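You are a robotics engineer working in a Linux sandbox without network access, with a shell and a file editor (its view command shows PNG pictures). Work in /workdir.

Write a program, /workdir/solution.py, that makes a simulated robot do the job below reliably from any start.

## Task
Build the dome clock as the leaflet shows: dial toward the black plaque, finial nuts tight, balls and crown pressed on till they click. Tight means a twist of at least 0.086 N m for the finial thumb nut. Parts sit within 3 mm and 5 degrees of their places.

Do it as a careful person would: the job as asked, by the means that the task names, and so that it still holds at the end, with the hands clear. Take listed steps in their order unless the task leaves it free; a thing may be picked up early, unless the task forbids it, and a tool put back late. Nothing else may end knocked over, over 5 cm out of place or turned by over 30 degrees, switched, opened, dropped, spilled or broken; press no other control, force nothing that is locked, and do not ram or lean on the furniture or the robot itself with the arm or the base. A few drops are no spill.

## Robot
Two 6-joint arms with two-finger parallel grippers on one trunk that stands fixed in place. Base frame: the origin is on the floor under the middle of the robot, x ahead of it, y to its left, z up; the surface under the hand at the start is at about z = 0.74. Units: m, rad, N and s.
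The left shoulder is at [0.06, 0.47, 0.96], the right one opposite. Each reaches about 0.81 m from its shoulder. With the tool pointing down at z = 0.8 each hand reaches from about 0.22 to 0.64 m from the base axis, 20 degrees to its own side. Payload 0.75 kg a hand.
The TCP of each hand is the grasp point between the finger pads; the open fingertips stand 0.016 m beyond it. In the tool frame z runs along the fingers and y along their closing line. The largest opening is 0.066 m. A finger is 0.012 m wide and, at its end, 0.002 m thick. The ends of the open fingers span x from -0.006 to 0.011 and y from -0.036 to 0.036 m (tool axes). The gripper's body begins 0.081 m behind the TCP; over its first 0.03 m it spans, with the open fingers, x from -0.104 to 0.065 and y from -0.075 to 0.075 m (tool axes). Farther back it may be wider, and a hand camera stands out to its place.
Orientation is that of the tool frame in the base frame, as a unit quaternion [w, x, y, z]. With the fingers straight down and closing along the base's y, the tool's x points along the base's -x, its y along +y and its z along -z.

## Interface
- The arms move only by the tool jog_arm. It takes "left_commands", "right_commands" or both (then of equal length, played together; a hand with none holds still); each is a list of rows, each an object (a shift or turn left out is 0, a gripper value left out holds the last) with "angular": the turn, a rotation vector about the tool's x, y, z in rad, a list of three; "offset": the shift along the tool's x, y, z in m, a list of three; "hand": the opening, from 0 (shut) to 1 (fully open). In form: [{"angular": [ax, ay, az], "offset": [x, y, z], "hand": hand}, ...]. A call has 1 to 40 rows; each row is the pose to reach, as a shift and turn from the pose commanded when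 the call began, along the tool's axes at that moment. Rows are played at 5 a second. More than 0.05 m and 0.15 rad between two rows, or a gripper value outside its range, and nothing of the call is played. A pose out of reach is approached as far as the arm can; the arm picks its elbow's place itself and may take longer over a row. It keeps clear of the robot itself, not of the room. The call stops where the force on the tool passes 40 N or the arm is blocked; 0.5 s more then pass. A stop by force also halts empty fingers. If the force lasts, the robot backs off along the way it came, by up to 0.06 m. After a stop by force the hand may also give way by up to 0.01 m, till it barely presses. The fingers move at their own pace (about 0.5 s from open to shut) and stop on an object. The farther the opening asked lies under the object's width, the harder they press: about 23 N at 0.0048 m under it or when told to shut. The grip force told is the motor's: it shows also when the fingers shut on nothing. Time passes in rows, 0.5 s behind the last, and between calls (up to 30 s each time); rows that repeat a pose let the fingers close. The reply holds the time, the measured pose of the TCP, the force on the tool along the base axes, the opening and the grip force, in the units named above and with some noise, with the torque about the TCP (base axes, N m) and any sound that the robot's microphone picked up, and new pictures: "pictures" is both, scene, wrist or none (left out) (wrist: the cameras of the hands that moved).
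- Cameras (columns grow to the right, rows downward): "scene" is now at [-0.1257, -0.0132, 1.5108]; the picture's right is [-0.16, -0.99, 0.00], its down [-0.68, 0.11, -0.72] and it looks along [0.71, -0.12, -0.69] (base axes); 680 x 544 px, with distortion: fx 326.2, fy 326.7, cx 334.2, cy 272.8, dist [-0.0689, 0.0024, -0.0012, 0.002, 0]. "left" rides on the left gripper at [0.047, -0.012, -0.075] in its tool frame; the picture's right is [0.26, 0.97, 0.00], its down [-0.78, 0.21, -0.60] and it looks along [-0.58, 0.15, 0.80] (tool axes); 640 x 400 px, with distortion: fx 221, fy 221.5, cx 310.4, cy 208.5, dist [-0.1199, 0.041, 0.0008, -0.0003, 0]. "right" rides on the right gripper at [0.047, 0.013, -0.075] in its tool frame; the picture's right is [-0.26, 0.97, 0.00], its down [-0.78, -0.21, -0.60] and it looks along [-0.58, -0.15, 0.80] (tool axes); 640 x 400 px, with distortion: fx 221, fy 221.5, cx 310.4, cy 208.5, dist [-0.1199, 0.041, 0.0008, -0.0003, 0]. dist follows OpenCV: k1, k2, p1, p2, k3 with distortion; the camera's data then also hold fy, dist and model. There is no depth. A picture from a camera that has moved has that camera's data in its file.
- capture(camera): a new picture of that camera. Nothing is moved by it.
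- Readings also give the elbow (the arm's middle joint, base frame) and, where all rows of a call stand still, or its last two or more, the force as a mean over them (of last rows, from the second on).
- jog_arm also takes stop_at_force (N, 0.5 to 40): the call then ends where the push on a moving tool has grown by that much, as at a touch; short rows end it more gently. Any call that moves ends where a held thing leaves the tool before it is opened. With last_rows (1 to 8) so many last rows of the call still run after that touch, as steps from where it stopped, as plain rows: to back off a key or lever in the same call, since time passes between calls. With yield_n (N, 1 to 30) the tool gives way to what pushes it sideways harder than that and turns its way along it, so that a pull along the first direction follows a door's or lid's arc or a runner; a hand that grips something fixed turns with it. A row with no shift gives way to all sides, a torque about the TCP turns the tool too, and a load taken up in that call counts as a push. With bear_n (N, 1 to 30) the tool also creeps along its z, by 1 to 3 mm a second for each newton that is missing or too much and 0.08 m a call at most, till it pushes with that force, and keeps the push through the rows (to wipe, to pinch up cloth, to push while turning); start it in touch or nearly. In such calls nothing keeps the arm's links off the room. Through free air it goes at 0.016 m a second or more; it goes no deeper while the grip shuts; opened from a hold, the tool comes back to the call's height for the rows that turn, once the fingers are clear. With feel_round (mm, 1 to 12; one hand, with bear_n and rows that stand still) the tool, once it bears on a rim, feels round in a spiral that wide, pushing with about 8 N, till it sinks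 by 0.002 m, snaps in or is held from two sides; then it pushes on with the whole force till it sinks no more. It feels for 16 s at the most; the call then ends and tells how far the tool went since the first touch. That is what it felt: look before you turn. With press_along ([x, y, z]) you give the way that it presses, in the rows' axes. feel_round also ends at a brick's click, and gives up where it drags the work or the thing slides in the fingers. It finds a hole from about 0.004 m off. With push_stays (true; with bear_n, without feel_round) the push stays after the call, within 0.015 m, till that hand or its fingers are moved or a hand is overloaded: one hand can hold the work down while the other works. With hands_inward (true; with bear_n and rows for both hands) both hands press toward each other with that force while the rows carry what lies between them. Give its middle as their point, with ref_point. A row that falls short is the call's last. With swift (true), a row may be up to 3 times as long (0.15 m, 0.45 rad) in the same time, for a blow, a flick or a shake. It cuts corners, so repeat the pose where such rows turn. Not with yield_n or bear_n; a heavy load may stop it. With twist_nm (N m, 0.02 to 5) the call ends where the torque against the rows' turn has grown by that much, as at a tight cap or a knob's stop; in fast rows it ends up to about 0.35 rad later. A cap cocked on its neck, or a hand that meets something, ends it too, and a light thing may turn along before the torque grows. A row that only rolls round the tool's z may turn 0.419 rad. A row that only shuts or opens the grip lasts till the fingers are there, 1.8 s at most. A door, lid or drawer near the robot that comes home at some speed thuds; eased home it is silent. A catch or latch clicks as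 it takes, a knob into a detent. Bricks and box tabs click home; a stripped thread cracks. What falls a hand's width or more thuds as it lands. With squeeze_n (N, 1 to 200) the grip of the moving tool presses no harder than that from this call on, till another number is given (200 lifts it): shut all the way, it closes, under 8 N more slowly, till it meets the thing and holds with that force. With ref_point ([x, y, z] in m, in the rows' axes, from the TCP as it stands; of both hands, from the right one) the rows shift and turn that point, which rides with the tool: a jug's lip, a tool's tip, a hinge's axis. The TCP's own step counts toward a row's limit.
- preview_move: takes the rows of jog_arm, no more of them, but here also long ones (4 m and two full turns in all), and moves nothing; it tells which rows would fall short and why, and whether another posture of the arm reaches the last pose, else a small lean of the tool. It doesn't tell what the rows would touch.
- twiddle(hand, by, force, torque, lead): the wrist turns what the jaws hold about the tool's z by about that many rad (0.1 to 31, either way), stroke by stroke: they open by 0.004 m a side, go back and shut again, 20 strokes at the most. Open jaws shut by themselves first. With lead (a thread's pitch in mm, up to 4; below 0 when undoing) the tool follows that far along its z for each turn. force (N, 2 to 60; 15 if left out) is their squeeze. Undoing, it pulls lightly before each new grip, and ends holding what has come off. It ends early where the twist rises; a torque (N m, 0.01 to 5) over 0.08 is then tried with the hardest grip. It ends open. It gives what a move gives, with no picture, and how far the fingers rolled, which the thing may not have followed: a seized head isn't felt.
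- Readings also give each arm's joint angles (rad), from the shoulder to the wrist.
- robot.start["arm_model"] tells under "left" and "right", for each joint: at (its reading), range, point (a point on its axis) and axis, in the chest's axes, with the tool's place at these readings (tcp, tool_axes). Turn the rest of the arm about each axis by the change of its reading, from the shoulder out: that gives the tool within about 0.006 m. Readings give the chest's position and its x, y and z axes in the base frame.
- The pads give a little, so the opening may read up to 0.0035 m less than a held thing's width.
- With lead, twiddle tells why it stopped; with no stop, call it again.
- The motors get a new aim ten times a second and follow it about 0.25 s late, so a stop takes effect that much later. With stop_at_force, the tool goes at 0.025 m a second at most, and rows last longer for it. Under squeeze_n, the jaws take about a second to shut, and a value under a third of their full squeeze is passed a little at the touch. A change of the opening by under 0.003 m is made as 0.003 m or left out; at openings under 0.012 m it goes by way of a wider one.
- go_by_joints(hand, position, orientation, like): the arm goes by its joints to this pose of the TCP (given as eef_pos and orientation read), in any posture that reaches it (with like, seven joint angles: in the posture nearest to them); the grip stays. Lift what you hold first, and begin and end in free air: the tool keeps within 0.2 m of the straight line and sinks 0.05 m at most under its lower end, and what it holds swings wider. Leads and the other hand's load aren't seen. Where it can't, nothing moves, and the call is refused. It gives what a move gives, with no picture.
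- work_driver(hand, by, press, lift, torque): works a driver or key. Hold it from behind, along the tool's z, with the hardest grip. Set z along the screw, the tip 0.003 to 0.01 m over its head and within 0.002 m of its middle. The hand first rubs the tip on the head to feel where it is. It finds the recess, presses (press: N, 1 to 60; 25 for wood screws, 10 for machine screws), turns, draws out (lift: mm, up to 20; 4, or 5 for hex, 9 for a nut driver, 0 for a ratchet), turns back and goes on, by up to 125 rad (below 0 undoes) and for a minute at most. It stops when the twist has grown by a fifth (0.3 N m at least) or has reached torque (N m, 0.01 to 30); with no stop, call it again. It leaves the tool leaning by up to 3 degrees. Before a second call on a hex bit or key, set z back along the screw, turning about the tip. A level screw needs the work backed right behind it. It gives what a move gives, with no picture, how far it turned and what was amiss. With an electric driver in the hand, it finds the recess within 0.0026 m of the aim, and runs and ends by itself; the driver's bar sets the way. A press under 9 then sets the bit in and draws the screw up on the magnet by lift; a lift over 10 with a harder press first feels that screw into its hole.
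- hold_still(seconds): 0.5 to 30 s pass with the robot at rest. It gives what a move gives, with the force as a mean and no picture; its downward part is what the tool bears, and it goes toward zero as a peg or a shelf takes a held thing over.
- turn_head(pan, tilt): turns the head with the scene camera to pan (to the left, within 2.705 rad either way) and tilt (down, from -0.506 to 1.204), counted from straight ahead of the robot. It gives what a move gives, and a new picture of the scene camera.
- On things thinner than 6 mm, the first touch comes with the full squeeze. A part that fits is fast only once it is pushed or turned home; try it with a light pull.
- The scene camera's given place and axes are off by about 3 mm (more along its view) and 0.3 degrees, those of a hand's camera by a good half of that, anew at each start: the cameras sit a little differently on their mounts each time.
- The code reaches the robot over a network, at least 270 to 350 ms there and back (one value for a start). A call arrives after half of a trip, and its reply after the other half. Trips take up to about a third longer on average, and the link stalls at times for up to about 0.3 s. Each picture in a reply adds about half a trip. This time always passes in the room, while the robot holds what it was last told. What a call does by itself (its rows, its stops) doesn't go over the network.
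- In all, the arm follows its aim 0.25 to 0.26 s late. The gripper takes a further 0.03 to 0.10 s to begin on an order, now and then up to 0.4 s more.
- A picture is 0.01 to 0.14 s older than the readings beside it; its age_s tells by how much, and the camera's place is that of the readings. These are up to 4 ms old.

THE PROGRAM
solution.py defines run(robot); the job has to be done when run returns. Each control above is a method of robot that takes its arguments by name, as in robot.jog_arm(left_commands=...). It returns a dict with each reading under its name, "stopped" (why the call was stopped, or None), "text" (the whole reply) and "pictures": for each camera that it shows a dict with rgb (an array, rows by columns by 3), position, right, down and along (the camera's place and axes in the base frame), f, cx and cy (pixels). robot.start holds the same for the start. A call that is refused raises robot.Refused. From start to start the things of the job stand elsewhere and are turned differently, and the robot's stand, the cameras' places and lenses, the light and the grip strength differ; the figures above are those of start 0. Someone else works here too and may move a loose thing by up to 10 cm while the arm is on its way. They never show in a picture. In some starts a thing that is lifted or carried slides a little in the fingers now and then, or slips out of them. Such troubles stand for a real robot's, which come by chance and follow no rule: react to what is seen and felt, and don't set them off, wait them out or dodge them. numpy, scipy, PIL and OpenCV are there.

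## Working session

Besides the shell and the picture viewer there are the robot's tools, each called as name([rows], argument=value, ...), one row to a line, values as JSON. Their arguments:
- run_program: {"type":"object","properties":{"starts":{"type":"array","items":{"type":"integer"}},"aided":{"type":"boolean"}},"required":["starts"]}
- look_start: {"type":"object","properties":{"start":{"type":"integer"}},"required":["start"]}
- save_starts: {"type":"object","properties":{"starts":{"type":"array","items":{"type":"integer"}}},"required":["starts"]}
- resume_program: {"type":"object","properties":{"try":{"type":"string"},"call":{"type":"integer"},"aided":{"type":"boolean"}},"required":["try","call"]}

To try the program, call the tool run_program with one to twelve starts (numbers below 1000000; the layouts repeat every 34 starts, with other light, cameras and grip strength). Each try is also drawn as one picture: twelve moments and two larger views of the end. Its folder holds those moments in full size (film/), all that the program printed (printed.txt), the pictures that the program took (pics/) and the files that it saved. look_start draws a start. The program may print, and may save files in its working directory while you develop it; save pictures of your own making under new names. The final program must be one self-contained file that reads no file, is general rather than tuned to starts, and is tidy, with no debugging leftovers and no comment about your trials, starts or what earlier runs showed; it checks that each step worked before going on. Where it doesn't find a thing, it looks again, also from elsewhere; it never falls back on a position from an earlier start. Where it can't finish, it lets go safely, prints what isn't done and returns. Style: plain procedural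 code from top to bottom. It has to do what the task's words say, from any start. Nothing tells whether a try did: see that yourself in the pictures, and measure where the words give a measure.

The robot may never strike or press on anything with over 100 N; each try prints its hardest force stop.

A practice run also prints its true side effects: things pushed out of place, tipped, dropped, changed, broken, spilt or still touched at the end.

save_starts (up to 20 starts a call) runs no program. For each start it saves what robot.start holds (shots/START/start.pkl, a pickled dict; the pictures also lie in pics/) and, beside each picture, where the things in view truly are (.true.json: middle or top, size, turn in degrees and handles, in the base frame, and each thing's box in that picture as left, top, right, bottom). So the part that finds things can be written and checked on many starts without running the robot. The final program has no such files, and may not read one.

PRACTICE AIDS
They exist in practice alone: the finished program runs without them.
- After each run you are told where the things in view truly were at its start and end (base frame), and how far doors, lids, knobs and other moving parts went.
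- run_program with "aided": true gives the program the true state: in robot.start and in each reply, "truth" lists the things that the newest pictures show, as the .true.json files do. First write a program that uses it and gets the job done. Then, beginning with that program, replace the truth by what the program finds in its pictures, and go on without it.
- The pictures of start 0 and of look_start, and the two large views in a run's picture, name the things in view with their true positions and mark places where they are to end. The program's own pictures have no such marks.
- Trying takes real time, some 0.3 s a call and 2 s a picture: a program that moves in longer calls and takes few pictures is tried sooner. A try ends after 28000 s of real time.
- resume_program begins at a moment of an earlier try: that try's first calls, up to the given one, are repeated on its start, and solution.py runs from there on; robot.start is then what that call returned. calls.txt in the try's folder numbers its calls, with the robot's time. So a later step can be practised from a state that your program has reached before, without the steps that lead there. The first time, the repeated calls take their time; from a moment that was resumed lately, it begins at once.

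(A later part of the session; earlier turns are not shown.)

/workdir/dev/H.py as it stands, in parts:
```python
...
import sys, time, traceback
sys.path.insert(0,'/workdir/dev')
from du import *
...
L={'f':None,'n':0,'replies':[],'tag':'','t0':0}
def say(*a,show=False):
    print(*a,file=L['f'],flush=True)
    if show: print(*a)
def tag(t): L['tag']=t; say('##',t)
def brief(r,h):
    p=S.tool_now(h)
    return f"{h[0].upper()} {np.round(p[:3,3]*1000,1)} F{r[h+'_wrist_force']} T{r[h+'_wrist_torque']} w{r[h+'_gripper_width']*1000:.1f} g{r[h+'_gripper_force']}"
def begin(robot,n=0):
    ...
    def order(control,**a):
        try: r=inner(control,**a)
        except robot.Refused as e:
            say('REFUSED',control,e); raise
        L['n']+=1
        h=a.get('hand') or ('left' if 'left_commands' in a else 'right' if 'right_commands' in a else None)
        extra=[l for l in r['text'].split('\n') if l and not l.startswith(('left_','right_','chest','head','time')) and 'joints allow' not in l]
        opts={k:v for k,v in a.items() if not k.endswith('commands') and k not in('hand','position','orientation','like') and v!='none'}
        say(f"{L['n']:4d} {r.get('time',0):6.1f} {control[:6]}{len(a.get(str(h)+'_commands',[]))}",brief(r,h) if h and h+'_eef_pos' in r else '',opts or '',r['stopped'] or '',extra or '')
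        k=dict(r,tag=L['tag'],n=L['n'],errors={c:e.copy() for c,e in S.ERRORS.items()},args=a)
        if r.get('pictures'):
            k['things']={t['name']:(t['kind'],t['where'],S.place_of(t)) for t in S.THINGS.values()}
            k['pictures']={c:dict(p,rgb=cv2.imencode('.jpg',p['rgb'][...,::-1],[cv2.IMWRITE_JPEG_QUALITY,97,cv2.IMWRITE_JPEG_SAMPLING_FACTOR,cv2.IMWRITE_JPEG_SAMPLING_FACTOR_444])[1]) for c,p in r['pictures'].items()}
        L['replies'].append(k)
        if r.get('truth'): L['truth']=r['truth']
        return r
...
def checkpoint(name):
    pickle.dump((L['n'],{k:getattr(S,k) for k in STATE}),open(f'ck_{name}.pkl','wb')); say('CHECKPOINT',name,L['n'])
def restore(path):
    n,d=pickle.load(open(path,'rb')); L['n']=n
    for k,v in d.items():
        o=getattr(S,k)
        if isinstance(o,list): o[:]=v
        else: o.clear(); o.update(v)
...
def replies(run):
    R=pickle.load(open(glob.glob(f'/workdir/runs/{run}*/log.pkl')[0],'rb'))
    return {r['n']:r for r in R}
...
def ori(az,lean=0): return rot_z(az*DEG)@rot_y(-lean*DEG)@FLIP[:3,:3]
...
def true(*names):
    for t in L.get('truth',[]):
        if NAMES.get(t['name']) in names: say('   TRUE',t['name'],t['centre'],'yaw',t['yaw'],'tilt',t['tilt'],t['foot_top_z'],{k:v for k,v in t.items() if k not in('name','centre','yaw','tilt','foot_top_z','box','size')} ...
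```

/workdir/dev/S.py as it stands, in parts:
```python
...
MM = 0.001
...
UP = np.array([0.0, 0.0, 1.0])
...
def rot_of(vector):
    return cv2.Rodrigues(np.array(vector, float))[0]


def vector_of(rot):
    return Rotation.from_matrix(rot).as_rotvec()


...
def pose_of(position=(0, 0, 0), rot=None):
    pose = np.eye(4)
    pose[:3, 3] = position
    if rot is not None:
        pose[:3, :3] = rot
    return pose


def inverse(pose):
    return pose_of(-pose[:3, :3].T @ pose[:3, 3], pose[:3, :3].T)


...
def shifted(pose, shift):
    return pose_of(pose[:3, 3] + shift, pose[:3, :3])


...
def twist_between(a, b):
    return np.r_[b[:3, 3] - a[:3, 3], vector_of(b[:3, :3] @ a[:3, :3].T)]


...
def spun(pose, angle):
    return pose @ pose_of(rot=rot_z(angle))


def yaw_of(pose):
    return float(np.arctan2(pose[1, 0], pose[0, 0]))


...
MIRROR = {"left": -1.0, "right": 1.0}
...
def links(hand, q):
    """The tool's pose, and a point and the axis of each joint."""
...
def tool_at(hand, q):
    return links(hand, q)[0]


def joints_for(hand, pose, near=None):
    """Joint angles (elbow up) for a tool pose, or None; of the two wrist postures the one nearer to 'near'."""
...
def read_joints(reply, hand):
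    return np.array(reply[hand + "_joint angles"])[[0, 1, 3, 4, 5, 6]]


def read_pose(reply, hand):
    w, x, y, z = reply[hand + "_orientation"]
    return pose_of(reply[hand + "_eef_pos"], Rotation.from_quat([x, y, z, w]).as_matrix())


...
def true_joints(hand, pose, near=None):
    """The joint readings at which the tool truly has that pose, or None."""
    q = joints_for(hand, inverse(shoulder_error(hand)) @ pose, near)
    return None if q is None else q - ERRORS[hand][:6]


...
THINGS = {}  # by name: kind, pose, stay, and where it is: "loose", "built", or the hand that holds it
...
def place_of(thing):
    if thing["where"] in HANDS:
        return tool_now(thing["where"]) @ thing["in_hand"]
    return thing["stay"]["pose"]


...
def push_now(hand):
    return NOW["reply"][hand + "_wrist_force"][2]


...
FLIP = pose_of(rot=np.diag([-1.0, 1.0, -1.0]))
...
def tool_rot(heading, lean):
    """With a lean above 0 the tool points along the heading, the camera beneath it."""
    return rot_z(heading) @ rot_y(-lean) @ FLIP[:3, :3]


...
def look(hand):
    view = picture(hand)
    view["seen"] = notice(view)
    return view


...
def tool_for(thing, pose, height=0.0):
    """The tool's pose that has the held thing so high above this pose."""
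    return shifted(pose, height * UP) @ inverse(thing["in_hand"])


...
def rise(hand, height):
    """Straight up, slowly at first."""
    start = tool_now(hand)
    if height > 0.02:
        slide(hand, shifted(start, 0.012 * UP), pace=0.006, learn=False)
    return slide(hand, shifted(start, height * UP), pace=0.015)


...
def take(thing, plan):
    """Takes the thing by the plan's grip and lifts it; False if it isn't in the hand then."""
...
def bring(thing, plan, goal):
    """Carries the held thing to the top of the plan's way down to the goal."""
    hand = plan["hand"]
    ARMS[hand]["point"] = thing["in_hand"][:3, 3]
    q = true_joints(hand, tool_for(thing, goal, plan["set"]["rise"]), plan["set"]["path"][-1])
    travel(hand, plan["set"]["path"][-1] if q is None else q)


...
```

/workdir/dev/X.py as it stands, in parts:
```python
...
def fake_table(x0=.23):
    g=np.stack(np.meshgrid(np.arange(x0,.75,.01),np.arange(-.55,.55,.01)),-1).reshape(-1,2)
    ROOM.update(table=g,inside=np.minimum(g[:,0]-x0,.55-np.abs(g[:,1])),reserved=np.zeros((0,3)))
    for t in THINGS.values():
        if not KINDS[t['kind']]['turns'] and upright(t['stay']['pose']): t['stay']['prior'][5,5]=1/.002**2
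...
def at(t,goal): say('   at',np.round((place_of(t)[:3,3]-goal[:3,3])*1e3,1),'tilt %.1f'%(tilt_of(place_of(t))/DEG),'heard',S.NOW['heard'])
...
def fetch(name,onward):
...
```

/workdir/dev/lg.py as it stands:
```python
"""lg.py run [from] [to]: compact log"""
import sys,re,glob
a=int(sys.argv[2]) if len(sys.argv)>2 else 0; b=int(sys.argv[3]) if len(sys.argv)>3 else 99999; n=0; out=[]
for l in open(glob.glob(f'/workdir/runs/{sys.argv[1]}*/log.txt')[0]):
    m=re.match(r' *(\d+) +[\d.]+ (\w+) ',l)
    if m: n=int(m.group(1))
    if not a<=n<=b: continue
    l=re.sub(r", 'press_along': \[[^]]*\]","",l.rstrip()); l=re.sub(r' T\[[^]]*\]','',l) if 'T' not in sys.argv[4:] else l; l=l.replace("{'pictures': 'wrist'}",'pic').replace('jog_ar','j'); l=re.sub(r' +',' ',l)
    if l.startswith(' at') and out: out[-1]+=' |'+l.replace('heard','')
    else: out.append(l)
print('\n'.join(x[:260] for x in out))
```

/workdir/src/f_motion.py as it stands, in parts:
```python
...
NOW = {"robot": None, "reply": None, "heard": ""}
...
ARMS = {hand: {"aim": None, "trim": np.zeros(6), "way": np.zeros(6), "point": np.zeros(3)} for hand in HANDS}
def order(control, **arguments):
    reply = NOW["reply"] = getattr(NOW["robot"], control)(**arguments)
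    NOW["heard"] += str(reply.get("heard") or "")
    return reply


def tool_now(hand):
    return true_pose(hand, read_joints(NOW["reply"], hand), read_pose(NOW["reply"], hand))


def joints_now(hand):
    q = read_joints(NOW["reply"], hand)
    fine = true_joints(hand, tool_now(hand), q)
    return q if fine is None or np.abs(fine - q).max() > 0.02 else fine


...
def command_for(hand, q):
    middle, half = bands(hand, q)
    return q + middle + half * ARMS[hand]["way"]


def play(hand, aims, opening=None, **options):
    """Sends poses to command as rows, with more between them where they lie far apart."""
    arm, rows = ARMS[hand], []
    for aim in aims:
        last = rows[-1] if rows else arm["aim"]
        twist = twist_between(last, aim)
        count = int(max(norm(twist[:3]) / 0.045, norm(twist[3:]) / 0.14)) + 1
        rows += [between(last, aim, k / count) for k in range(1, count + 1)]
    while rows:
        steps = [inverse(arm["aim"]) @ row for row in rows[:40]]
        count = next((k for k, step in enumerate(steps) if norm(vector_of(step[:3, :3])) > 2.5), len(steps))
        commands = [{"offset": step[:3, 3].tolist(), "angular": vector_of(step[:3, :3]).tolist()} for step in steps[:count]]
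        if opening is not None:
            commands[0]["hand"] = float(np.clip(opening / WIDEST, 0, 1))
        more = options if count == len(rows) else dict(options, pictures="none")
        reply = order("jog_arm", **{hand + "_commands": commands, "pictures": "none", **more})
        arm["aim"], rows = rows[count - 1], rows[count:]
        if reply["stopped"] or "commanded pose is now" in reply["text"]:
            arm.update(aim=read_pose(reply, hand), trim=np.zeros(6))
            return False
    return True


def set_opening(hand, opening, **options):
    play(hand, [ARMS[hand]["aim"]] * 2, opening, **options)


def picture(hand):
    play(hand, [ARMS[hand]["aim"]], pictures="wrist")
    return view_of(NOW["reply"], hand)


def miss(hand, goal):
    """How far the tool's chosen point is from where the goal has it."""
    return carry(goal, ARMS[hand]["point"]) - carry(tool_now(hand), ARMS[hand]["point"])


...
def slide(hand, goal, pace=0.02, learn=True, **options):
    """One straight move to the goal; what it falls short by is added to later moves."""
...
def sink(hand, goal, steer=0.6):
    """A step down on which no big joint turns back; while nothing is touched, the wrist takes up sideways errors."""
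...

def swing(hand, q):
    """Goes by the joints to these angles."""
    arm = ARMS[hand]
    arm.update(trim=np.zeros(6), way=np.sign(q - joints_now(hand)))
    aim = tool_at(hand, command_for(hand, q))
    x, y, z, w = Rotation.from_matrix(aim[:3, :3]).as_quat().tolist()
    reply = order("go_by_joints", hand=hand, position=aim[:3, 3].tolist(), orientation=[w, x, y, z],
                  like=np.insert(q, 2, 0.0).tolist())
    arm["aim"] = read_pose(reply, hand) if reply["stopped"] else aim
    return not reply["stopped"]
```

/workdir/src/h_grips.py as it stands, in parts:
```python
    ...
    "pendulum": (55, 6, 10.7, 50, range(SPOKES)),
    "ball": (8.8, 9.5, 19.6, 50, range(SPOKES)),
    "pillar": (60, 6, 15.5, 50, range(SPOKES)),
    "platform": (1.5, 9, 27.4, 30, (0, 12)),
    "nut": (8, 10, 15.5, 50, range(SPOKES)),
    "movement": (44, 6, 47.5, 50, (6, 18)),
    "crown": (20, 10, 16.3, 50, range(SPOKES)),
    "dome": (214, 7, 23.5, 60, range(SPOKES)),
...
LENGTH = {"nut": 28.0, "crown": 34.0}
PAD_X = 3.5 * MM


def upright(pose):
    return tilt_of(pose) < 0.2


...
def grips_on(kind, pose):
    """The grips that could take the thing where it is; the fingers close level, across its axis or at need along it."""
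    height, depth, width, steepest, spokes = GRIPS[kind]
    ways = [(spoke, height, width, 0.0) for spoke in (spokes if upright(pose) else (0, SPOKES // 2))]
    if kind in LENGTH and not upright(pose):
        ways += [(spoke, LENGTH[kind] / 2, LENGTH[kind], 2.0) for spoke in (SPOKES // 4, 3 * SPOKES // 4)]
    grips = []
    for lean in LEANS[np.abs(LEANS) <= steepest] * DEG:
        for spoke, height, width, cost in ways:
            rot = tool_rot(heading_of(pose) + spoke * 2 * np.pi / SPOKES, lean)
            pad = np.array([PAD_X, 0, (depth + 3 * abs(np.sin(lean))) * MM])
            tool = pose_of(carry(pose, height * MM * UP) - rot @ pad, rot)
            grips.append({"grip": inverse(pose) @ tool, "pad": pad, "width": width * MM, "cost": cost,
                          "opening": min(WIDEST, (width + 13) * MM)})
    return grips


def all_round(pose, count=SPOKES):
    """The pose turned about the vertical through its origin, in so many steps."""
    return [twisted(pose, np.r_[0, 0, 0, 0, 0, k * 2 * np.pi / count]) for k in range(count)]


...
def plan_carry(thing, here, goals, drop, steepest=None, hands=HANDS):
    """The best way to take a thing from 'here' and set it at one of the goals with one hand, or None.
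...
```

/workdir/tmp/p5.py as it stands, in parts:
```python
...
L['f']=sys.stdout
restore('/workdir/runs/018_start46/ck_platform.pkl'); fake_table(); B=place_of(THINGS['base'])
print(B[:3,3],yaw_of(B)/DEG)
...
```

```bash
cd /workdir; cat > tmp/p6.py <<'E'
import sys; sys.path.insert(0,'/workdir/dev')
from X import *
R=replies('019'); 
for n in (143,154,167,177): print(n,read_joints(R[n],'right'),R[n]['args'].get('like'))
restore('/workdir/runs/018_start46/ck_platform.pkl'); fake_table()
for hd,l in((135,50),(135,-40),(-45,50),(-45,-40)): 
    T=pose_of(np.array([.29,-.04,.83])-tool_rot(hd*DEG,l*DEG)@[0,0,.012],tool_rot(hd*DEG,l*DEG)); print(hd,l,true_joints('right',T))
E
python tmp/p6.py
```

```text
143 [ 0.78  0.92  0.86 -0.27  1.39  1.54] [0.7781955791892359, 0.9293258840467983, 0.0, 0.8500986959583519, -0.2744174256780954, 1.3976554696967063, 1.5415105185196993]
154 [ 0.82  0.48  1.69  0.3   0.95 -1.51] [0.8212209796787141, 0.47896806247472007, 0.0, 1.6900363421618714, 0.3055888864722321, 0.951650824704464, -1.5144559741102577]
167 [ 0.57  0.56  1.81  1.06  1.09 -2.29] [0.5706424042287008, 0.5625674435021408, 0.0, 1.814576862154757, 1.0678682852338655, 1.0909414376244813, -2.289620437137063]
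177 [ 0.57  0.55  1.81  1.06  1.09 -2.28] None
135 50 [ 0.73  0.7   1.55  0.96  1.22 -2.21]
135 -40 [ 1.31  0.89  1.09 -0.6   1.61 -0.98]
-45 50 [ 1.35  0.98  0.99 -0.72  1.74  2.18]
-45 -40 [0.79 0.64 1.55 0.8  1.13 1.08]
```

```bash
cd /workdir; python - <<'E'
s=open('src/f_motion.py').read()
old=s[s.index("def swing(hand, q):"):]
new='''def swing(hand, q, splits=2):
    """Goes by the joints to these angles, by halves where the whole way curves too much to be accepted."""
    arm, here = ARMS[hand], joints_now(hand)
    arm.update(trim=np.zeros(6), way=np.sign(q - here))
    aim = tool_at(hand, command_for(hand, q))
    x, y, z, w = Rotation.from_matrix(aim[:3, :3]).as_quat().tolist()
    try:
        reply = order("go_by_joints", hand=hand, position=aim[:3, 3].tolist(), orientation=[w, x, y, z],
                      like=np.insert(q, 2, 0.0).tolist())
    except NOW["robot"].Refused:
        return splits > 0 and swing(hand, (here + q) / 2, splits - 1) and swing(hand, q, splits - 1)
    arm["aim"] = read_pose(reply, hand) if reply["stopped"] else aim
    return not reply["stopped"]
'''
open('src/f_motion.py','w').write(s.replace(old,new))
s=open('src/h_grips.py').read()
s=s.replace('''pad = np.array([PAD_X, 0, (depth + 3 * abs(np.sin(lean))) * MM])''','''pad = MM * np.array([4.7 + 1.5 * np.sin(lean), 0, depth + 2 * abs(np.sin(lean))])
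            if kind == "nut" and upright(pose) and lean == 0:
                pad[0] = 2 * MM  # near the axis that the wrist rolls about''').replace("PAD_X = 3.5 * MM\n","")
s=s.replace('"nut": (8, 10, 15.5','"nut": (9.5, 10.5, 15').replace('"crown": (20, 10, 16.3','"crown": (20, 10.2, 16').replace('"ball": (8.8, 9.5,','"ball": (8.8, 10,')
open('src/h_grips.py','w').write(s)
E
echo
```

```text
(no output)
```

resume_program(try="018_start46", call=140, aided=true)

```text
start 46: the program ran to its end; ended at 490 s after 85 calls; force stops 0; side effects: clock platform is still touched; picture: runs/020_start46/film.png
truly, at the start (base frame, m): clock base middle [0.392, 0.031, 0.796], turned 172.0 degrees; pendulum middle [0.521, 0.209, 0.772], turned 101.0 degrees; clock pillar middle [0.387, 0.372, 0.783], turned -98.0 degrees; clock pillar middle [0.38, 0.317, 0.783], turned -98.0 degrees; clock platform middle [0.44, 0.33, 0.766], turned -98.0 degrees; clock movement middle [0.478, -0.171, 0.776], turned 145.0 degrees; glass dome middle [0.633, -0.269, 0.851], turned -78.0 degrees; pendulum ball middle [0.43, 0.474, 0.749], turned 40.0 degrees; pendulum ball middle [0.258, 0.04, 0.749], turned -6.0 degrees; pendulum ball middle [0.346, 0.463, 0.749], turned 121.0 degrees; pendulum ball middle [0.566, 0.276, 0.749], turned -46.0 degrees; finial thumb nut middle [0.537, -0.074, 0.748], turned 97.0 degrees; finial thumb nut middle [0.493, -0.102, 0.748], turned 136.0 degrees; clock crown middle [0.237, -0.023, 0.748], turned 57.0 degrees; crown block middle [0.31, -0.24, 0.749], turned -90.0 degrees; clock parts board middle [0.376, 0.288, 0.751], turned -98.0 degrees
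truly, at the end (base frame, m): clock base middle [0.39, 0.033, 0.796], turned 168.0 degrees; pendulum middle [0.39, 0.032, 0.8], turned 78.0 degrees; clock pillar middle [0.438, 0.022, 0.803], turned -148.0 degrees; clock pillar middle [0.342, 0.042, 0.803], turned -131.0 degrees; clock platform middle [0.391, 0.032, 0.844], turned -11.0 degrees; clock movement middle [0.478, -0.171, 0.776], turned 145.0 degrees; glass dome middle [0.633, -0.269, 0.851], turned -78.0 degrees; pendulum ball middle [0.43, 0.474, 0.749], turned 40.0 degrees; pendulum ball middle [0.258, 0.04, 0.749], turned -6.0 degrees; pendulum ball middle [0.346, 0.463, 0.749], turned 121.0 degrees; pendulum ball middle [0.566, 0.276, 0.749], turned -46.0 degrees; finial thumb nut middle [0.537, -0.074, 0.748], turned 97.0 degrees; clock crown middle [0.237, -0.023, 0.748], turned 57.0 degrees; clock parts board middle [0.376, 0.288, 0.751], turned -98.0 degrees; crown block middle [0.31, -0.24, 0.749], turned -90.0 degrees; leaflet middle [0.725, 0.166, 0.873], turned -89.0 degrees
```

```bash
cd /workdir; python dev/lg.py 020 178 | cut -c1-330 | sed -e 's/finial thumb nut//' | grep -v "0.537, -0.074"
```

```text
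 178 293.2 go_by_0 R [ 373.3 -146.1 793.6] F[3.3, 3.2, -1.9] w14.5 g28.1
REFUSED go_by_joints it found no way there; nothing moved
 179 295.2 go_by_0 R [362.2 -99.9 816.4] F[1.3, 2.6, -2.3] w14.5 g27.8
 180 296.8 go_by_0 R [289.2 -48.1 839.8] F[3.2, 2.7, -2.2] w14.5 g28.4
 181 297.9 j1 R [289.2 -48. 840. ] F[2.7, 2.7, -2.6] w14.5 g28.0 pic
 182 300.2 j4 R [289.3 -47.5 791.3] F[-0.8, -1.9, 2.0] w14.5 g28.1
 183 301.6 j2 R [288.8 -47.8 772.9] F[-1.1, -2.2, 2.0] w14.5 g28.2
 184 303.2 j3 R [288.6 -47.3 766.2] F[-0.3, -2.4, 2.5] w14.5 g28.2
 185 304.6 j2 R [287.9 -47.3 763. ] F[-0.2, -2.9, 2.2] w14.5 g28.7
 186 305.9 j2 R [288. -46.5 760.7] F[-1.2, -3.1, 2.6] w14.5 g28.4
 187 307.2 j2 R [288.5 -45.3 760.8] F[-2.2, -4.2, 4.8] w14.5 g28.0
 188 308.6 j2 R [287.5 -45.8 759.1] F[-1.7, -2.5, 0.8] w24.4 g0.0
 189 310.4 j4 R [286.7 -45.8 769.8] F[2.5, 1.4, -4.0] w24.4 g0.0
 190 312.5 j6 R [285.9 -44.4 839.5] F[0.3, -0.4, -2.3] w24.4 g0.0
 191 313.6 j1 R [286. -44.2 839.7] F[0.6, -0.3, -2.6] w24.4 g0.0 pic
landed True [ 0.01 1.27 -0.04 0.19 0.32 -0. ]
 TRUE  [0.291, -0.039, 0.754] yaw -81.0 tilt 0 [0.74, 0.768] {}
direct left cost 1.47 tot 0.00 lean 0->0 w 15 goal [343. 37. 842.] tilt 0 head 142 room 10,5
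CHECKPOINT nutup 191
## take
 192 316.9 j2 L [ 209.1 457.9 1113.9] F[0.0, 1.0, 0.2] w28.4 g0.1
 193 320.5 go_by_0 R [ 210.1 -455. 1114.7] F[0.4, 1.5, -1.5] w24.4 g0.1
 194 323.5 go_by_0 L [286.7 -40.2 840. ] F[-3.5, 5.8, -0.1] w28.4 g0.2
 195 324.6 j1 L [287. -40.8 840. ] F[-2.3, 5.4, -0.4] w28.4 g0.0 pic
 196 326.9 j4 L [289.3 -40.7 790.9] F[0.6, -1.4, 0.9] w28.4 g0.0
 197 328.0 j1 L [289.4 -40.5 790.6] F[-0.9, -0.9, 1.7] w28.4 g0.1 pic
 198 329.8 j2 L [289.1 -40. 772.4] F[-0.3, -0.9, 1.8] w28.4 g0.1
 199 331.4 j3 L [288.5 -37.6 761.2] F[-2.5, 5.0, 0.9] w28.4 g0.0
 200 332.7 j2 L [289.7 -39.7 757.1] F[-1.6, 4.2, 0.6] w28.4 g0.1
 201 334.2 j2 L [290.4 -41. 756.9] F[0.4, 0.0, 1.0] w14.9 g27.6
 202 335.9 j4 L [290.4 -41.5 765.2] F[-0.2, -0.8, -1.9] w14.9 g28.2
 203 338.0 j6 L [291.1 -42.1 833.5] F[-0.2, -0.7, -2.8] w14.9 g28.3
 204 339.1 j1 L [291.2 -42.3 833.9] F[-0.4, -0.7, -2.1] w14.9 g28.5 pic
True
in hand [-0.61 0.57 -3.1 1.51 1.1 0.07]
 205 341.2 go_by_0 L [345. 36. 918.8] F[3.8, -5.8, 0.2] w14.9 g28.2
 206 342.3 j1 L [344.9 36.3 918.7] F[3.4, -5.0, -0.8] w14.9 g28.0 pic
['base', 'crown', 'ball1', 'ball3']
 207 344.5 j3 L [345. 36.1 889.8] F[0.7, -0.4, 0.6] w14.9 g28.1
 208 345.7 j1 L [344.8 36. 889.5] F[0.1, -0.5, 1.3] w14.9 g28.1 pic
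['base', 'crown', 'ball1', 'ball3']
 209 347.5 j2 L [343.8 34.9 877.9] F[1.1, -0.5, 0.5] w14.9 g27.9 | at [ 0.1 -0.6 19.2] tilt 0.2 
 210 348.6 j1 L [343.7 35. 877.6] F[0.8, 0.8, 1.0] w14.9 g28.2 pic
CHECKPOINT nuthover 210
 211 350.1 j2 L [342.9 36.1 874. ] F[1.4, -0.8, 0.5] w14.9 g28.3 | at [-0.7 0.7 15.3] tilt 0.2 
 212 351.5 j2 L [342.7 35.6 870.4] F[0.5, 0.3, 1.5] w14.9 g27.7 | at [-0.9 0.2 11.7] tilt 0.4 
 213 352.8 j2 L [343.1 35.2 868.8] F[-0.6, 1.1, 0.5] w14.9 g27.9 | at [-0.6 -0.2 10.1] tilt 0.4 
 214 354.1 j2 L [343.7 35. 868.3] F[1.0, -0.8, 3.2] w14.9 g27.8 | at [ 0.1 -0.5 9.6] tilt 0.4 
 215 355.4 j2 L [343.9 35.5 865.2] F[0.3, 0.0, 1.0] w14.9 g27.7 | at [0.3 0. 6.5] tilt 0.4 
 216 356.7 j2 L [344.1 35.5 863.5] F[1.3, 0.5, 4.3] w14.9 g28.1 | at [0.5 0.1 4.9] tilt 0.5 
 217 357.9 j1 L [344.1 35.5 863.4] F[1.1, 0.1, 5.2] w14.9 g28.5 pic
 TRUE  [0.343, 0.037, 0.861] yaw -15.0 tilt 0 [0.847, 0.875] {}
CHECKPOINT nuttouch 217
 218 481.7 twiddl0 L [327.7 27.2 851.1] F[0.2, -0.8, 0.1] w0.0 g22.0 {'by': 12.0, 'force': 15, 'torque': 0.12, 'lead': 0.7} the grip shut on nothing ['fingers rolled: 5.794', 'strokes: 7', 'stopped: the grip shut on nothing']
 219 482.7 j1 L [327.7 27.3 851. ] F[-0.2, -0.2, 0.5] w0.0 g21.6 pic
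 TRUE  [0.342, 0.042, 0.86] yaw 22.0 tilt 0 [0.846, 0.874] {}
 220 485.3 twiddl0 L [327.7 27.4 850.7] F[0.0, -0.1, 1.0] w0.0 g21.7 {'by': 12.0, 'force': 15, 'torque': 0.12, 'lead': 0.7} the jaws are shut, and hold nothing ['fingers rolled: 0.0', 'strokes: 0', 'stopped: the jaws are shut, and hold nothing']
 221 486.4 j1 L [327.7 27.5 850.7] F[0.3, -0.9, 0.0] w0.0 g22.2 pic
 TRUE  [0.342, 0.042, 0.86] yaw 22.0 tilt 0 [0.846, 0.874] {}
 222 489.0 twiddl0 L [327.7 27.5 850.4] F[0.1, -0.5, 1.0] w0.0 g22.1 {'by': 12.0, 'force': 15, 'torque': 0.12, 'lead': 0.7} the jaws are shut, and hold nothing ['fingers rolled: 0.0', 'strokes: 0', 'stopped: the jaws are shut, and hold nothing']
 223 490.1 j1 L [327.7 27.6 850.4] F[0.1, -0.5, 0.7] w0.0 g21.9 pic
 TRUE  [0.342, 0.042, 0.86] yaw 22.0 tilt 0 [0.846, 0.874] {}
real time 189
```

```bash
cd /workdir; python - <<'E'
s=open('src/f_motion.py').read()
s=s.replace('''            arm.update(aim=read_pose(reply, hand), trim=np.zeros(6))
''','''            arm["aim"] = read_pose(reply, hand)
''')
open('src/f_motion.py','w').write(s)
s=open('src/h_grips.py').read().replace("pad[0] = 2 * MM","pad[0] = 1 * MM"); open('src/h_grips.py','w').write(s)
s=open('dev/H.py').read().replace('''{r.get('time',0):6.1f} {control''','''{r.get('time',0):6.1f}/{time.time()-L['t0']:.0f} {control'''); open('dev/H.py','w').write(s)
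s=open('dev/lg.py').read().replace(r"(\d+) +[\d.]+ (\w+) ",r"(\d+) +[\d./]+ (\w+) "); open('dev/lg.py','w').write(s)
E
cat > solution.py <<'E'
import sys; sys.path.insert(0,'/workdir/dev')
from X import *
def roll(h,angle,step=.4,**o):
    n=int(abs(angle)/step)+1
    r=S.order('jog_arm',**{h+'_commands':[{'angular':[0,0,angle*k/n]} for k in range(1,n+1)]},pictures='none',**o)
    ARMS[h]['aim']=read_pose(r,h) if r['stopped'] else spun(ARMS[h]['aim'],angle)
    say('    q6 %.3f'%joints_now(h)[5]); return not r['stopped']
@guarded
def run(robot):
    restore('/workdir/runs/020_start46/ck_nutup.pkl'); b=THINGS['base']
    rel=pose_of([.049,0,.101]); G=all_round(place_of(b)@rel)
    t,p=fetch('nut1',lambda P:plan_carry(THINGS['nut1'],P,G,.06,0)); h=p['hand']; rel=inverse(place_of(b))@p['goal']
    tag('take'); say(take(t,p)); say('in hand',twist_between(inverse(p['grip']),t['in_hand'])*1e3)
    g=lambda:place_of(b)@rel
    bring(t,p,g()); say(look(h)['seen']); slide(h,tool_for(t,g(),.03)); say(look(h)['seen']); slide(h,tool_for(t,g(),.02)); at(t,g())
    for z in (.016,.012,.009,.006,.004,.002):
        ok=sink(h,tool_for(t,g(),z)); at(t,g())
        if not ok: break
    picture(h); true('nut'); checkpoint('nuttouch'); s=MIRROR[h]
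    for k in range(12):
        ok=roll(h,2.7-s*joints_now(h)[5],twist_nm=.1); at(t,g())
        if not ok: break
        set_opening(h,.024); roll(h,-5.4)
        if k%3==0: picture(h); true('nut')
        T=tool_now(h); T=pose_of(g()[:3,3]+.018*UP,tool_rot(yaw_of(T@FLIP),0)); ARMS[h]['point']=np.array([0,0,.01]); say('   miss',miss(h,T)*1e3)
        if k==0: sink(h,T)
        set_opening(h,0)
    checkpoint('nuttight'); picture(h); true('nut','base')
    q=joints_now(h); ARMS[h]['way']=np.array([0,0,0,0,0,0.]); play(h,[tool_at(h,command_for(h,q))]*2)
    for a in (.005,.005,.005,.005,.01,.01,.02,.04,.1): roll(h,a)
    picture(h); true('nut','base'); set_opening(h,.024); rise(h,.06); picture(h)
E
echo
```

```text
(no output)
```

resume_program(try="020_start46", call=191, aided=true)

```text
start 46: the program ran to its end; ended at 407 s after 53 calls; force stops 0; side effects: none; picture: runs/021_start46/film.png
truly, at the start (base frame, m): clock base middle [0.392, 0.031, 0.796], turned 172.0 degrees; pendulum middle [0.521, 0.209, 0.772], turned 101.0 degrees; clock pillar middle [0.387, 0.372, 0.783], turned -98.0 degrees; clock pillar middle [0.38, 0.317, 0.783], turned -98.0 degrees; clock platform middle [0.44, 0.33, 0.766], turned -98.0 degrees; clock movement middle [0.478, -0.171, 0.776], turned 145.0 degrees; glass dome middle [0.633, -0.269, 0.851], turned -78.0 degrees; pendulum ball middle [0.43, 0.474, 0.749], turned 40.0 degrees; pendulum ball middle [0.258, 0.04, 0.749], turned -6.0 degrees; pendulum ball middle [0.346, 0.463, 0.749], turned 121.0 degrees; pendulum ball middle [0.566, 0.276, 0.749], turned -46.0 degrees; finial thumb nut middle [0.537, -0.074, 0.748], turned 97.0 degrees; finial thumb nut middle [0.493, -0.102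, 0.748], turned 136.0 degrees; clock crown middle [0.237, -0.023, 0.748], turned 57.0 degrees; crown block middle [0.31, -0.24, 0.749], turned -90.0 degrees; clock parts board middle [0.376, 0.288, 0.751], turned -98.0 degrees
truly, at the end (base frame, m): clock base middle [0.389, 0.029, 0.796], turned 168.0 degrees; pendulum middle [0.389, 0.028, 0.8], turned 78.0 degrees; clock pillar middle [0.437, 0.017, 0.803], turned -147.0 degrees; clock pillar middle [0.34, 0.037, 0.803], turned -132.0 degrees; clock platform middle [0.389, 0.028, 0.844], turned -13.0 degrees; clock movement middle [0.478, -0.171, 0.776], turned 145.0 degrees; glass dome middle [0.633, -0.269, 0.851], turned -78.0 degrees; pendulum ball middle [0.43, 0.474, 0.749], turned 40.0 degrees; pendulum ball middle [0.258, 0.04, 0.749], turned -6.0 degrees; pendulum ball middle [0.346, 0.463, 0.749], turned 121.0 degrees; pendulum ball middle [0.566, 0.276, 0.749], turned -46.0 degrees; finial thumb nut middle [0.537, -0.074, 0.748], turned 97.0 degrees; finial thumb nut middle [0.341, 0.038, 0.859], turned 87.0 degrees; clock crown middle [0.237, -0.023, 0.748], turned 57.0 degrees; clock parts board middle [0.376, 0.288, 0.751], turned -98.0 degrees; crown block middle [0.31, -0.24, 0.749], turned -90.0 degrees
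```

```bash
cd /workdir; python dev/lg.py 021 205 999 T | cut -c1-230 | sed -e 's/finial thumb nut//' | grep -v "0.537, -0.074"
```

```text
 205 338.9/13 j1 L [289.8 -39.2 835.4] F[-0.8, -0.3, -2.5] T[-0.04, -0.02, 0.01] w14.5 g28.3 pic
True
in hand [ 0.41 0.47 -3.21 -0. 8.62 0.02]
 206 341.8/16 go_by_0 L [344. 36.4 918.5] F[3.7, -6.0, 0.3] T[0.04, 0.02, -0.04] w14.5 g27.9
 207 343.0/17 j1 L [344. 36.5 918.7] F[2.7, -5.3, -0.2] T[0.0, 0.03, -0.09] w14.5 g28.1 pic
['base', 'crown', 'ball1', 'ball3']
 208 345.0/18 j3 L [344.6 36.1 889.4] F[1.0, 0.2, 1.7] T[0.01, 0.03, -0.02] w14.5 g27.9
 209 346.1/20 j1 L [344.4 36.2 889.1] F[0.2, -0.4, 0.4] T[0.07, 0.06, -0.01] w14.5 g28.3 pic
['base', 'crown', 'ball1', 'ball3']
 210 347.9/21 j2 L [344.6 35.3 878.3] F[-0.2, -0.9, 0.9] T[0.01, 0.05, 0.01] w14.5 g28.0 | at [ 0.9 -0.4 19.7] tilt 0.2 
 211 349.2/22 j2 L [343.1 36.5 872.4] F[1.5, -0.6, 1.4] T[0.01, 0.07, -0.07] w14.5 g27.7 | at [-0.6 0.9 13.7] tilt 0.2 
 212 350.5/22 j2 L [343. 36.1 869. ] F[-0.7, 0.9, 1.0] T[0.01, 0.05, -0.04] w14.5 g27.6 | at [-0.8 0.5 10.4] tilt 0.4 
 213 351.8/23 j2 L [343.9 35.2 866.9] F[0.8, -0.6, 0.3] T[0.02, 0.03, -0.05] w14.5 g28.3 | at [ 0.3 -0.5 8.2] tilt 0.4 
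 214 353.2/25 j2 L [344. 35.7 863.8] F[2.1, -0.6, 1.4] T[0.03, 0.0, -0.08] w14.5 g28.0 | at [ 0.4 -0. 5.1] tilt 0.5 
 215 354.5/26 j2 L [343.7 35.9 863.1] F[-0.2, 0.5, 2.6] T[0.0, 0.01, -0.06] w14.2 g28.0 | at [0.1 0.2 4.4] tilt 0.4 
 216 355.9/26 j2 L [343.8 35.8 863.1] F[-0.3, 2.3, 7.6] T[0.08, 0.07, -0.08] w14.2 g27.4 | at [0.2 0.1 4.4] tilt 0.4 
 217 357.1/28 j1 L [343.8 35.8 863.1] F[0.1, 2.5, 6.7] T[0.07, 0.07, -0.09] w14.2 g27.9 pic
 TRUE  [0.343, 0.037, 0.861] yaw 52.0 tilt 0 [0.847, 0.875] {}
CHECKPOINT nuttouch 217
 218 359.6/31 j7 L [342.3 37.2 862.4] F[-1.5, 4.9, 10.2] T[-0.05, 0.05, 0.07] w13.9 g28.0 {'twist_nm': 0.1}
 q6 -2.683 | at [-0. -0.9 3.8] tilt 0.6 
 219 361.7/32 j2 L [342.1 37.3 862.5] F[0.0, -0.7, -0.1] T[0.03, -0.01, -0.02] w24.1 g0.1
 220 365.4/35 j14 L [342.3 34.7 858.5] F[1.3, -2.4, 2.1] T[-0.01, 0.01, -0.06] w24.1 g0.0
 q6 2.694
 221 366.5/36 j1 L [342.3 34.8 858.5] F[1.0, -1.7, 3.7] T[-0.04, 0.0, -0.11] w24.1 g0.1 pic
 TRUE  [0.343, 0.037, 0.86] yaw -98.0 tilt 0 [0.846, 0.874] {}
 miss [0.99 2.29 1.39]
 222 368.0/37 j2 L [342.1 34.8 858.5] F[1.6, -2.1, 4.6] T[-0.01, -0.11, -0.02] w24.1 g0.2
 223 369.6/39 j2 L [342.6 35.4 858.8] F[0.7, -1.0, 0.2] T[-0.08, -0.05, 0.02] w13.9 g28.4
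 224 374.5/45 j14 L [343.5 36.7 858.4] F[1.1, 0.3, 3.6] T[-0.03, 0.02, 0.11] w13.9 g27.4 {'twist_nm': 0.1}
 q6 -2.692 | at [ 1.3 -1.4 -0.2] tilt 0.9 
 225 375.8/47 j2 L [343.2 36.8 858.4] F[1.0, -0.5, 3.6] T[0.0, -0.03, 0.05] w23.8 g0.0
 226 379.6/51 j14 L [339.6 33.2 858.7] F[1.5, -3.5, 5.2] T[0.0, -0.09, -0.05] w23.8 g0.1
 q6 2.684
 miss [3.75 3.89 1.13]
 227 381.0/53 j2 L [341.5 34.1 858.6] F[-0.5, -1.2, 0.1] T[-0.11, -0.02, -0.01] w13.9 g28.0
 228 385.7/57 j14 L [342.1 41.1 858.3] F[0.2, -0.1, 2.3] T[-0.1, -0.14, -0.09] w13.9 g28.2 {'twist_nm': 0.1} stopped in row 11 (left hand): the torque grew by the amount asked; the commanded pose is now the measured one ['stopped 
 q6 -0.958 | at [-0.4 5.4 -0.3] tilt 1.1 
CHECKPOINT nuttight 228
 229 386.8/58 j1 L [342.1 41.1 858.3] F[-0.5, -1.2, 0.7] T[-0.01, -0.08, -0.06] w13.9 g28.0 pic
 TRUE clock base [0.389, 0.029, 0.796] yaw 168.0 tilt 0 [0.74, 0.853] {}
 TRUE  [0.341, 0.038, 0.859] yaw 99.0 tilt 0 [0.845, 0.873] {}
 230 388.2/59 j2 L [342.1 41.1 858.3] F[1.0, -1.2, -5.0] T[0.06, 0.09, -0.02] w13.9 g28.0
 231 389.4/59 j1 L [342.1 41.2 858.4] F[1.5, -1.4, -7.8] T[0.09, 0.1, 0.01] w13.9 g27.3
 q6 -0.938
 232 390.7/61 j1 L [342.1 41.1 858.5] F[2.1, -1.4, -6.6] T[0.08, 0.1, 0.07] w13.9 g27.8
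 q6 -0.938
 233 391.9/62 j1 L [342.2 41.1 858.6] F[2.3, -1.8, -7.2] T[0.1, 0.12, 0.06] w13.9 g28.1
 q6 -0.948
 234 393.0/63 j1 L [342.3 41.1 858.6] F[1.4, -1.5, -7.1] T[0.15, 0.08, 0.06] w13.9 g28.0
 q6 -0.948
 235 394.1/64 j1 L [342.4 41.1 858.7] F[1.0, -2.1, -6.4] T[0.1, 0.08, 0.06] w13.9 g28.0
 q6 -0.957
 236 395.3/65 j1 L [342.5 41.1 858.7] F[2.5, -3.6, -5.7] T[0.14, 0.1, 0.08] w13.9 g28.0
 q6 -0.970
 237 396.4/67 j1 L [342.5 41.1 858.7] F[2.6, -3.9, -6.0] T[0.12, 0.08, 0.03] w13.9 g28.0
 q6 -0.989
 238 397.5/68 j1 L [342.3 41. 859. ] F[2.9, -3.0, -6.7] T[0.11, 0.08, 0.1] w13.9 g28.0
 q6 -1.027
 239 398.6/69 j1 L [342.6 40.9 859. ] F[3.6, -3.6, -7.6] T[0.12, 0.1, 0.08] w13.9 g28.0
 q6 -1.130
 240 399.8/71 j1 L [342.5 40.9 859. ] F[2.2, -3.5, -6.6] T[0.1, 0.04, 0.07] w13.9 g27.8 pic
 TRUE clock base [0.389, 0.029, 0.797] yaw 168.0 tilt 0 [0.74, 0.853] {}
 TRUE  [0.341, 0.037, 0.86] yaw 87.0 tilt 0 [0.846, 0.874] {}
 241 401.5/72 j2 L [343.5 39.7 864.3] F[0.9, -2.0, -2.2] T[-0.06, -0.02, 0.05] w23.8 g0.0
 242 403.4/73 j4 L [345.2 37.1 888.1] F[-0.8, -0.2, -2.0] T[-0.07, 0.03, -0.03] w23.8 g0.1
 243 405.1/73 j4 L [344.7 38.7 937.3] F[0.2, 1.3, -2.5] T[-0.06, -0.04, -0.02] w23.8 g0.1
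 244 406.2/74 j1 L [344.7 38.6 937.8] F[0.8, -0.1, -1.3] T[-0.03, -0.04, -0.05] w23.8 g0.1 pic
real time 74
```

```bash
cd /workdir; cat > tmp/ik.py <<'E'
import sys; sys.path.insert(0,'/workdir/dev')
from X import *
R=replies(sys.argv[1]); h=sys.argv[2]; aim=None; a,b=int(sys.argv[3]),int(sys.argv[4])
for n in sorted(R):
    r=R[n]; A=r.get('args',{})
    if A.get('hand')==h and 'position' in A:
        w,x,y,z=A['orientation']; aim=pose_of(A['position'],Rotation.from_quat([x,y,z,w]).as_matrix()); k=0
    elif h+'_commands' in A and aim is not None:
        c=A[h+'_commands'][-1]; k=len(A[h+'_commands']); aim=aim@pose_of(c.get('offset',[0,0,0]),rot_of(c.get('angular',[0,0,0])))
    else: continue
    if r['stopped']: aim=read_pose(r,h)
    q0=read_joints(r,h); T=read_pose(r,h)
    # fine joints: position smooth
    qc=joints_for(h,aim,q0); q=joints_for(h,T,q0)
    _,o,ax=links(h,q); J=np.r_[np.cross(ax,T[:3,3]-o).T,ax.T]; tau=J.T@np.r_[r[h+'_wrist_force'],r[h+'_wrist_torque']]
    if a<=n<=b: print(n,k,'lead',np.round((qc-q0)*1e3).astype(int),'q',np.round(q0*1e3).astype(int),'tau',np.round(-tau,2))
E
python tmp/ik.py 021 left 194 229
```

```text
194 0 lead [  4  -4 -19   3  -3  -9] q [  618   -99  1484    10  1555 -1005] tau [ 0.   -0.4  -1.23 -0.02 -0.75 -0.06]
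195 0 lead [  1 -10 -17   3   1  -7] q [ 1138   857   951    26  1347 -2019] tau [-0.02 -0.89 -1.99 -0.06 -1.47 -0.11]
196 1 lead [  1 -13 -12   3  -1  -5] q [ 1138   860   946    26  1349 -2021] tau [-0.09 -0.32 -1.32 -0.   -1.1  -0.03]
197 4 lead [ -4 -11  -1  -1   0   0] q [ 1133   927   988    30  1239 -2026] tau [-0.33  1.    0.55 -0.11  0.   -0.01]
198 1 lead [ -4 -11  -1  -1   0   0] q [ 1133   927   988    30  1239 -2026] tau [ 0.37  1.19  0.79  0.11  0.16 -0.  ]
199 2 lead [-5 -7 -8 -1  5 -1] q [ 1133   953  1004    30  1197 -2026] tau [-0.37  1.08  0.75 -0.15  0.15 -0.03]
200 3 lead [ -4 -10 -12  -1   2  -1] q [ 1133   969  1004    30  1190 -2026] tau [-0.45  0.43 -0.51 -0.18 -0.7  -0.03]
201 2 lead [ -4 -13 -10   1  -8  -2] q [ 1133   981  1002    30  1183 -2026] tau [-0.29 -0.14 -1.9  -0.11 -1.74 -0.06]
202 2 lead [ -4 -15  -6   1  -7  -2] q [ 1133   983   998    30  1182 -2026] tau [-0.65  0.21 -1.36 -0.27 -1.35 -0.05]
203 4 lead [ -4 -38 -10   3   3  -4] q [ 1131   962   998    33  1189 -2028] tau [ 0.17 -0.39  0.92  0.03  1.   -0.02]
204 6 lead [ -4 -37 -24   0  10   5] q [ 1131   862   960    33  1326 -2028] tau [-0.1  -1.35 -0.69 -0.03  0.04  0.05]
205 1 lead [ -4 -35 -24   0  10   5] q [ 1131   860   960    33  1326 -2028] tau [-0.46 -1.35 -0.7  -0.15  0.03 -0.01]
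206 0 lead [ -4 -38  -2   0   0   8] q [ 977  618 1126   26 1410   28] tau [-0.15  0.4   1.81 -0.05  1.36  0.04]
207 1 lead [ -4 -36  -2   0   0   8] q [ 977  616 1126   26 1410   28] tau [-0.44  0.12  1.41 -0.16  1.16  0.09]
208 3 lead [  5 -10   1   2  -3   5] q [ 977  642 1180   24 1328   31] tau [0.47 0.88 0.57 0.16 0.05 0.02]
209 1 lead [  5 -10   1   3  -3   5] q [ 977  642 1180   23 1328   31] tau [-0.04  0.15  0.15 -0.02 -0.    0.01]
210 2 lead [  6 -14   7   2  -4   6] q [ 977  656 1192   23 1300   31] tau [-0.33  0.48  0.4  -0.17  0.09 -0.01]
211 2 lead [  5 -11  -2   2   2   7] q [ 979  656 1211   23 1283   31] tau [0.41 0.79 0.74 0.14 0.22 0.07]
212 2 lead [  5 -13   2   2  -7   5] q [ 979  663 1213   23 1278   33] tau [-0.09  0.38 -0.08 -0.04 -0.27  0.04]
213 2 lead [  5 -12   1   1  -1   5] q [ 979  665 1218   23 1262   33] tau [0.12 0.21 0.33 0.06 0.15 0.05]
214 2 lead [ 5 -8 -4  3  4  6] q [ 979  665 1227   21 1251   33] tau [0.65 0.86 0.87 0.3  0.31 0.08]
215 2 lead [ 5 -8 -1  4  0  5] q [ 979  667 1227   21 1251   33] tau [-0.    1.29  0.58  0.02 -0.11  0.06]
216 2 lead [ 5 -5  1  5 -5  5] q [ 979  667 1227   21 1251   33] tau [ 0.44  3.62  1.44  0.18 -0.53  0.08]
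217 1 lead [ 5 -5  1  5 -5  5] q [ 979  667 1227   21 1251   33] tau [ 0.66  3.17  1.21  0.27 -0.5   0.09]
218 7 lead [  5  -5  -1   2 -14 -14] q [  979   667  1229    24  1260 -2683] tau [ 0.81  4.78  1.44  0.16 -0.99 -0.07]
219 2 lead [  5  -5  -1   0 -14  -9] q [  979   667  1229    26  1260 -2688] tau [-0.22 -0.01  0.12 -0.04  0.1   0.02]
220 14 lead [  1 -12  -4   0   7  10] q [ 983  674 1232   26 1239 2693] tau [-0.18  1.36  1.41 -0.05  0.54  0.06]
221 1 lead [  1 -12  -4   2   7   5] q [ 983  674 1232   24 1239 2698] tau [-0.16  2.14  1.67 -0.03  0.42  0.11]
222 2 lead [  0 -11  -3   1   9   2] q [ 983  674 1232   26 1241 2698] tau [0.08 2.71 2.16 0.1  0.59 0.02]
223 2 lead [  2 -11  -1   3   6   2] q [ 981  674 1230   24 1244 2698] tau [ 0.04  0.32  0.51 -0.01  0.34 -0.02]
224 14 lead [  6 -11  -3   3   6  -7] q [  977   674  1232    24  1244 -2693] tau [ 0.67  1.91  1.14  0.12  0.08 -0.11]
225 2 lead [  6 -11  -3   1   6  -2] q [  977   674  1232    26  1244 -2698] tau [ 0.34  1.97  1.32  0.09  0.21 -0.05]
226 14 lead [ -3 -11  -3  -3   9  17] q [ 986  674 1232   30 1241 2683] tau [-0.38  3.11  2.64 -0.08  0.79  0.05]
227 2 lead [ -1 -11  -3   3  11   0] q [ 984  674 1232   24 1239 2700] tau [-0.56  0.23  0.35 -0.24  0.24  0.01]
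228 14 lead [-1 -2  3  0 -1 -2] q [ 977  670 1237   23 1260 -956] tau [-0.03  1.36  0.86  0.1   0.19  0.09]
229 1 lead [-1 -2  3  0 -1 -3] q [ 977  670 1237   23 1260 -955] tau [-0.61  0.48  0.46 -0.13  0.19  0.06]
```

```bash
cd /workdir; cat > solution.py <<'E'
import sys; sys.path.insert(0,'/workdir/dev')
from X import *
@guarded
def run(robot):
    h='left'; R=ori(-55,0); top=pose_of([.35,.03,.90],R)
    swing('right',PARKED)
    def rows(poses):
        st=[inverse(ARMS[h]['aim'])@p for p in poses]
        r=S.order('jog_arm',left_commands=[{'offset':s[:3,3].tolist(),'angular':vector_of(s[:3,:3]).tolist()} for s in st],pictures='none'); ARMS[h]['aim']=poses[-1]
        q=read_joints(r,h); return np.r_[(joints_for(h,poses[-1],q)-q)*1e3,(read_pose(r,h)[:3,3]-poses[-1][:3,3])*1e3]
    x=lambda p,d:p@pose_of([d,0,0])
    pats={'A':lambda p:[p,p],'B':lambda p:[spun(p,.03),p],'B2':lambda p:[spun(p,.03),p,spun(p,.03),p,p],'B3':lambda p:[spun(p,.13),p,p],'D':lambda p:[p,x(p,.0003),p,x(p,.0003),p],'F':lambda p:[p]*6}
    for name,f in pats.items():
        swing(h,joints_for(h,shifted(top,.02*UP))); rows([top,top]); out=[]
        for k in range(1,9): out.append(rows(f(shifted(top,-.003*k*UP))))
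        out=np.array(out); print(name,'l4',np.round(out[:,3]),'l5',np.round(out[:,4]),'l6',np.round(out[:,5]),'sd xyz',np.round(out[:,6:].std(0),2))
E
echo
```

```text
(no output)
```

run_program(starts=[46])

```text
start 46: the program ran to its end; ended at 100 s after 61 calls; force stops 0; side effects: none; picture: runs/022_start46/film.png
truly, at the start (base frame, m): clock base middle [0.392, 0.031, 0.796], turned 172.0 degrees; pendulum middle [0.521, 0.209, 0.772], turned 101.0 degrees; clock pillar middle [0.387, 0.372, 0.783], turned -98.0 degrees; clock pillar middle [0.38, 0.317, 0.783], turned -98.0 degrees; clock platform middle [0.44, 0.33, 0.766], turned -98.0 degrees; clock movement middle [0.478, -0.171, 0.776], turned 145.0 degrees; glass dome middle [0.633, -0.269, 0.851], turned -78.0 degrees; pendulum ball middle [0.43, 0.474, 0.749], turned 40.0 degrees; pendulum ball middle [0.258, 0.04, 0.749], turned -6.0 degrees; pendulum ball middle [0.346, 0.463, 0.749], turned 121.0 degrees; pendulum ball middle [0.566, 0.276, 0.749], turned -46.0 degrees; finial thumb nut middle [0.537, -0.074, 0.748], turned 97.0 degrees; finial thumb nut middle [0.493, -0.102, 0.748], turned 136.0 degrees; clock crown middle [0.237, -0.023, 0.748], turned 57.0 degrees; crown block middle [0.31, -0.24, 0.749], turned -90.0 degrees; clock parts board middle [0.376, 0.288, 0.751], turned -98.0 degrees
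truly, at the end (base frame, m): clock base middle [0.392, 0.031, 0.796], turned 172.0 degrees; pendulum middle [0.521, 0.209, 0.772], turned 101.0 degrees; clock pillar middle [0.387, 0.372, 0.783], turned -98.0 degrees; clock pillar middle [0.38, 0.317, 0.783], turned -98.0 degrees; clock platform middle [0.44, 0.33, 0.766], turned -98.0 degrees; clock movement middle [0.478, -0.171, 0.776], turned 145.0 degrees; glass dome middle [0.633, -0.269, 0.851], turned -78.0 degrees; pendulum ball middle [0.43, 0.474, 0.749], turned 40.0 degrees; pendulum ball middle [0.258, 0.04, 0.749], turned -6.0 degrees; pendulum ball middle [0.346, 0.463, 0.749], turned 121.0 degrees; pendulum ball middle [0.566, 0.276, 0.749], turned -46.0 degrees; finial thumb nut middle [0.537, -0.074, 0.748], turned 97.0 degrees; finial thumb nut middle [0.493, -0.102, 0.748], turned 136.0 degrees; clock crown middle [0.237, -0.023, 0.748], turned 57.0 degrees; clock parts board middle [0.376, 0.288, 0.751], turned -98.0 degrees; crown block middle [0.31, -0.24, 0.749], turned -90.0 degrees
A l4 [-0. -0. -0. -0. -0. -0. -0. -0.] l5 [ 3.  2.  1.  3.  1. -4. -0. -1.] l6 [-2. -2. -2. -2. -2. -2. -2. -2.] sd xyz [0.42 0.37 0.61]
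B l4 [-0.  2.  2. -0. -0.  3.  2. -0.] l5 [-1. -2. -6. -9. -1. -2. -5. -6.] l6 [11.  7.  7.  9.  9.  5.  7.  7.] sd xyz [0.55 0.69 0.95]
B2 l4 [-0.  3.  2. -0.  3.  2. -2. -0.] l5 [ 1. -2.  6. -2. -1. -4.  6.  1.] l6 [11.  5.  4.  7.  0.  4. 12.  4.] sd xyz [0.49 0.56 0.61]
B3 l4 [-0. -2. -2.  2.  3. -0.  2.  2.] l5 [-8.  2.  1. -0. -1.  5.  2. -4.] l6 [11. 12. 12.  5.  2.  5.  9.  9.] sd xyz [0.37 0.43 1.04]
D l4 [2. 2. 2. 2. 2. 2. 2. 2.] l5 [-4. -2. -4. -2. -1. -4. -7. -2.] l6 [2. 2. 2. 2. 2. 2. 2. 2.] sd xyz [0.28 0.4  0.5 ]
F l4 [-0. -0. -0. -0. -0. -0.  2.  2.] l5 [5. 4. 3. 2. 2. 3. 2. 3.] l6 [2. 2. 2. 2. 2. 2. 2. 2.] sd xyz [0.15 0.31 0.33]
```

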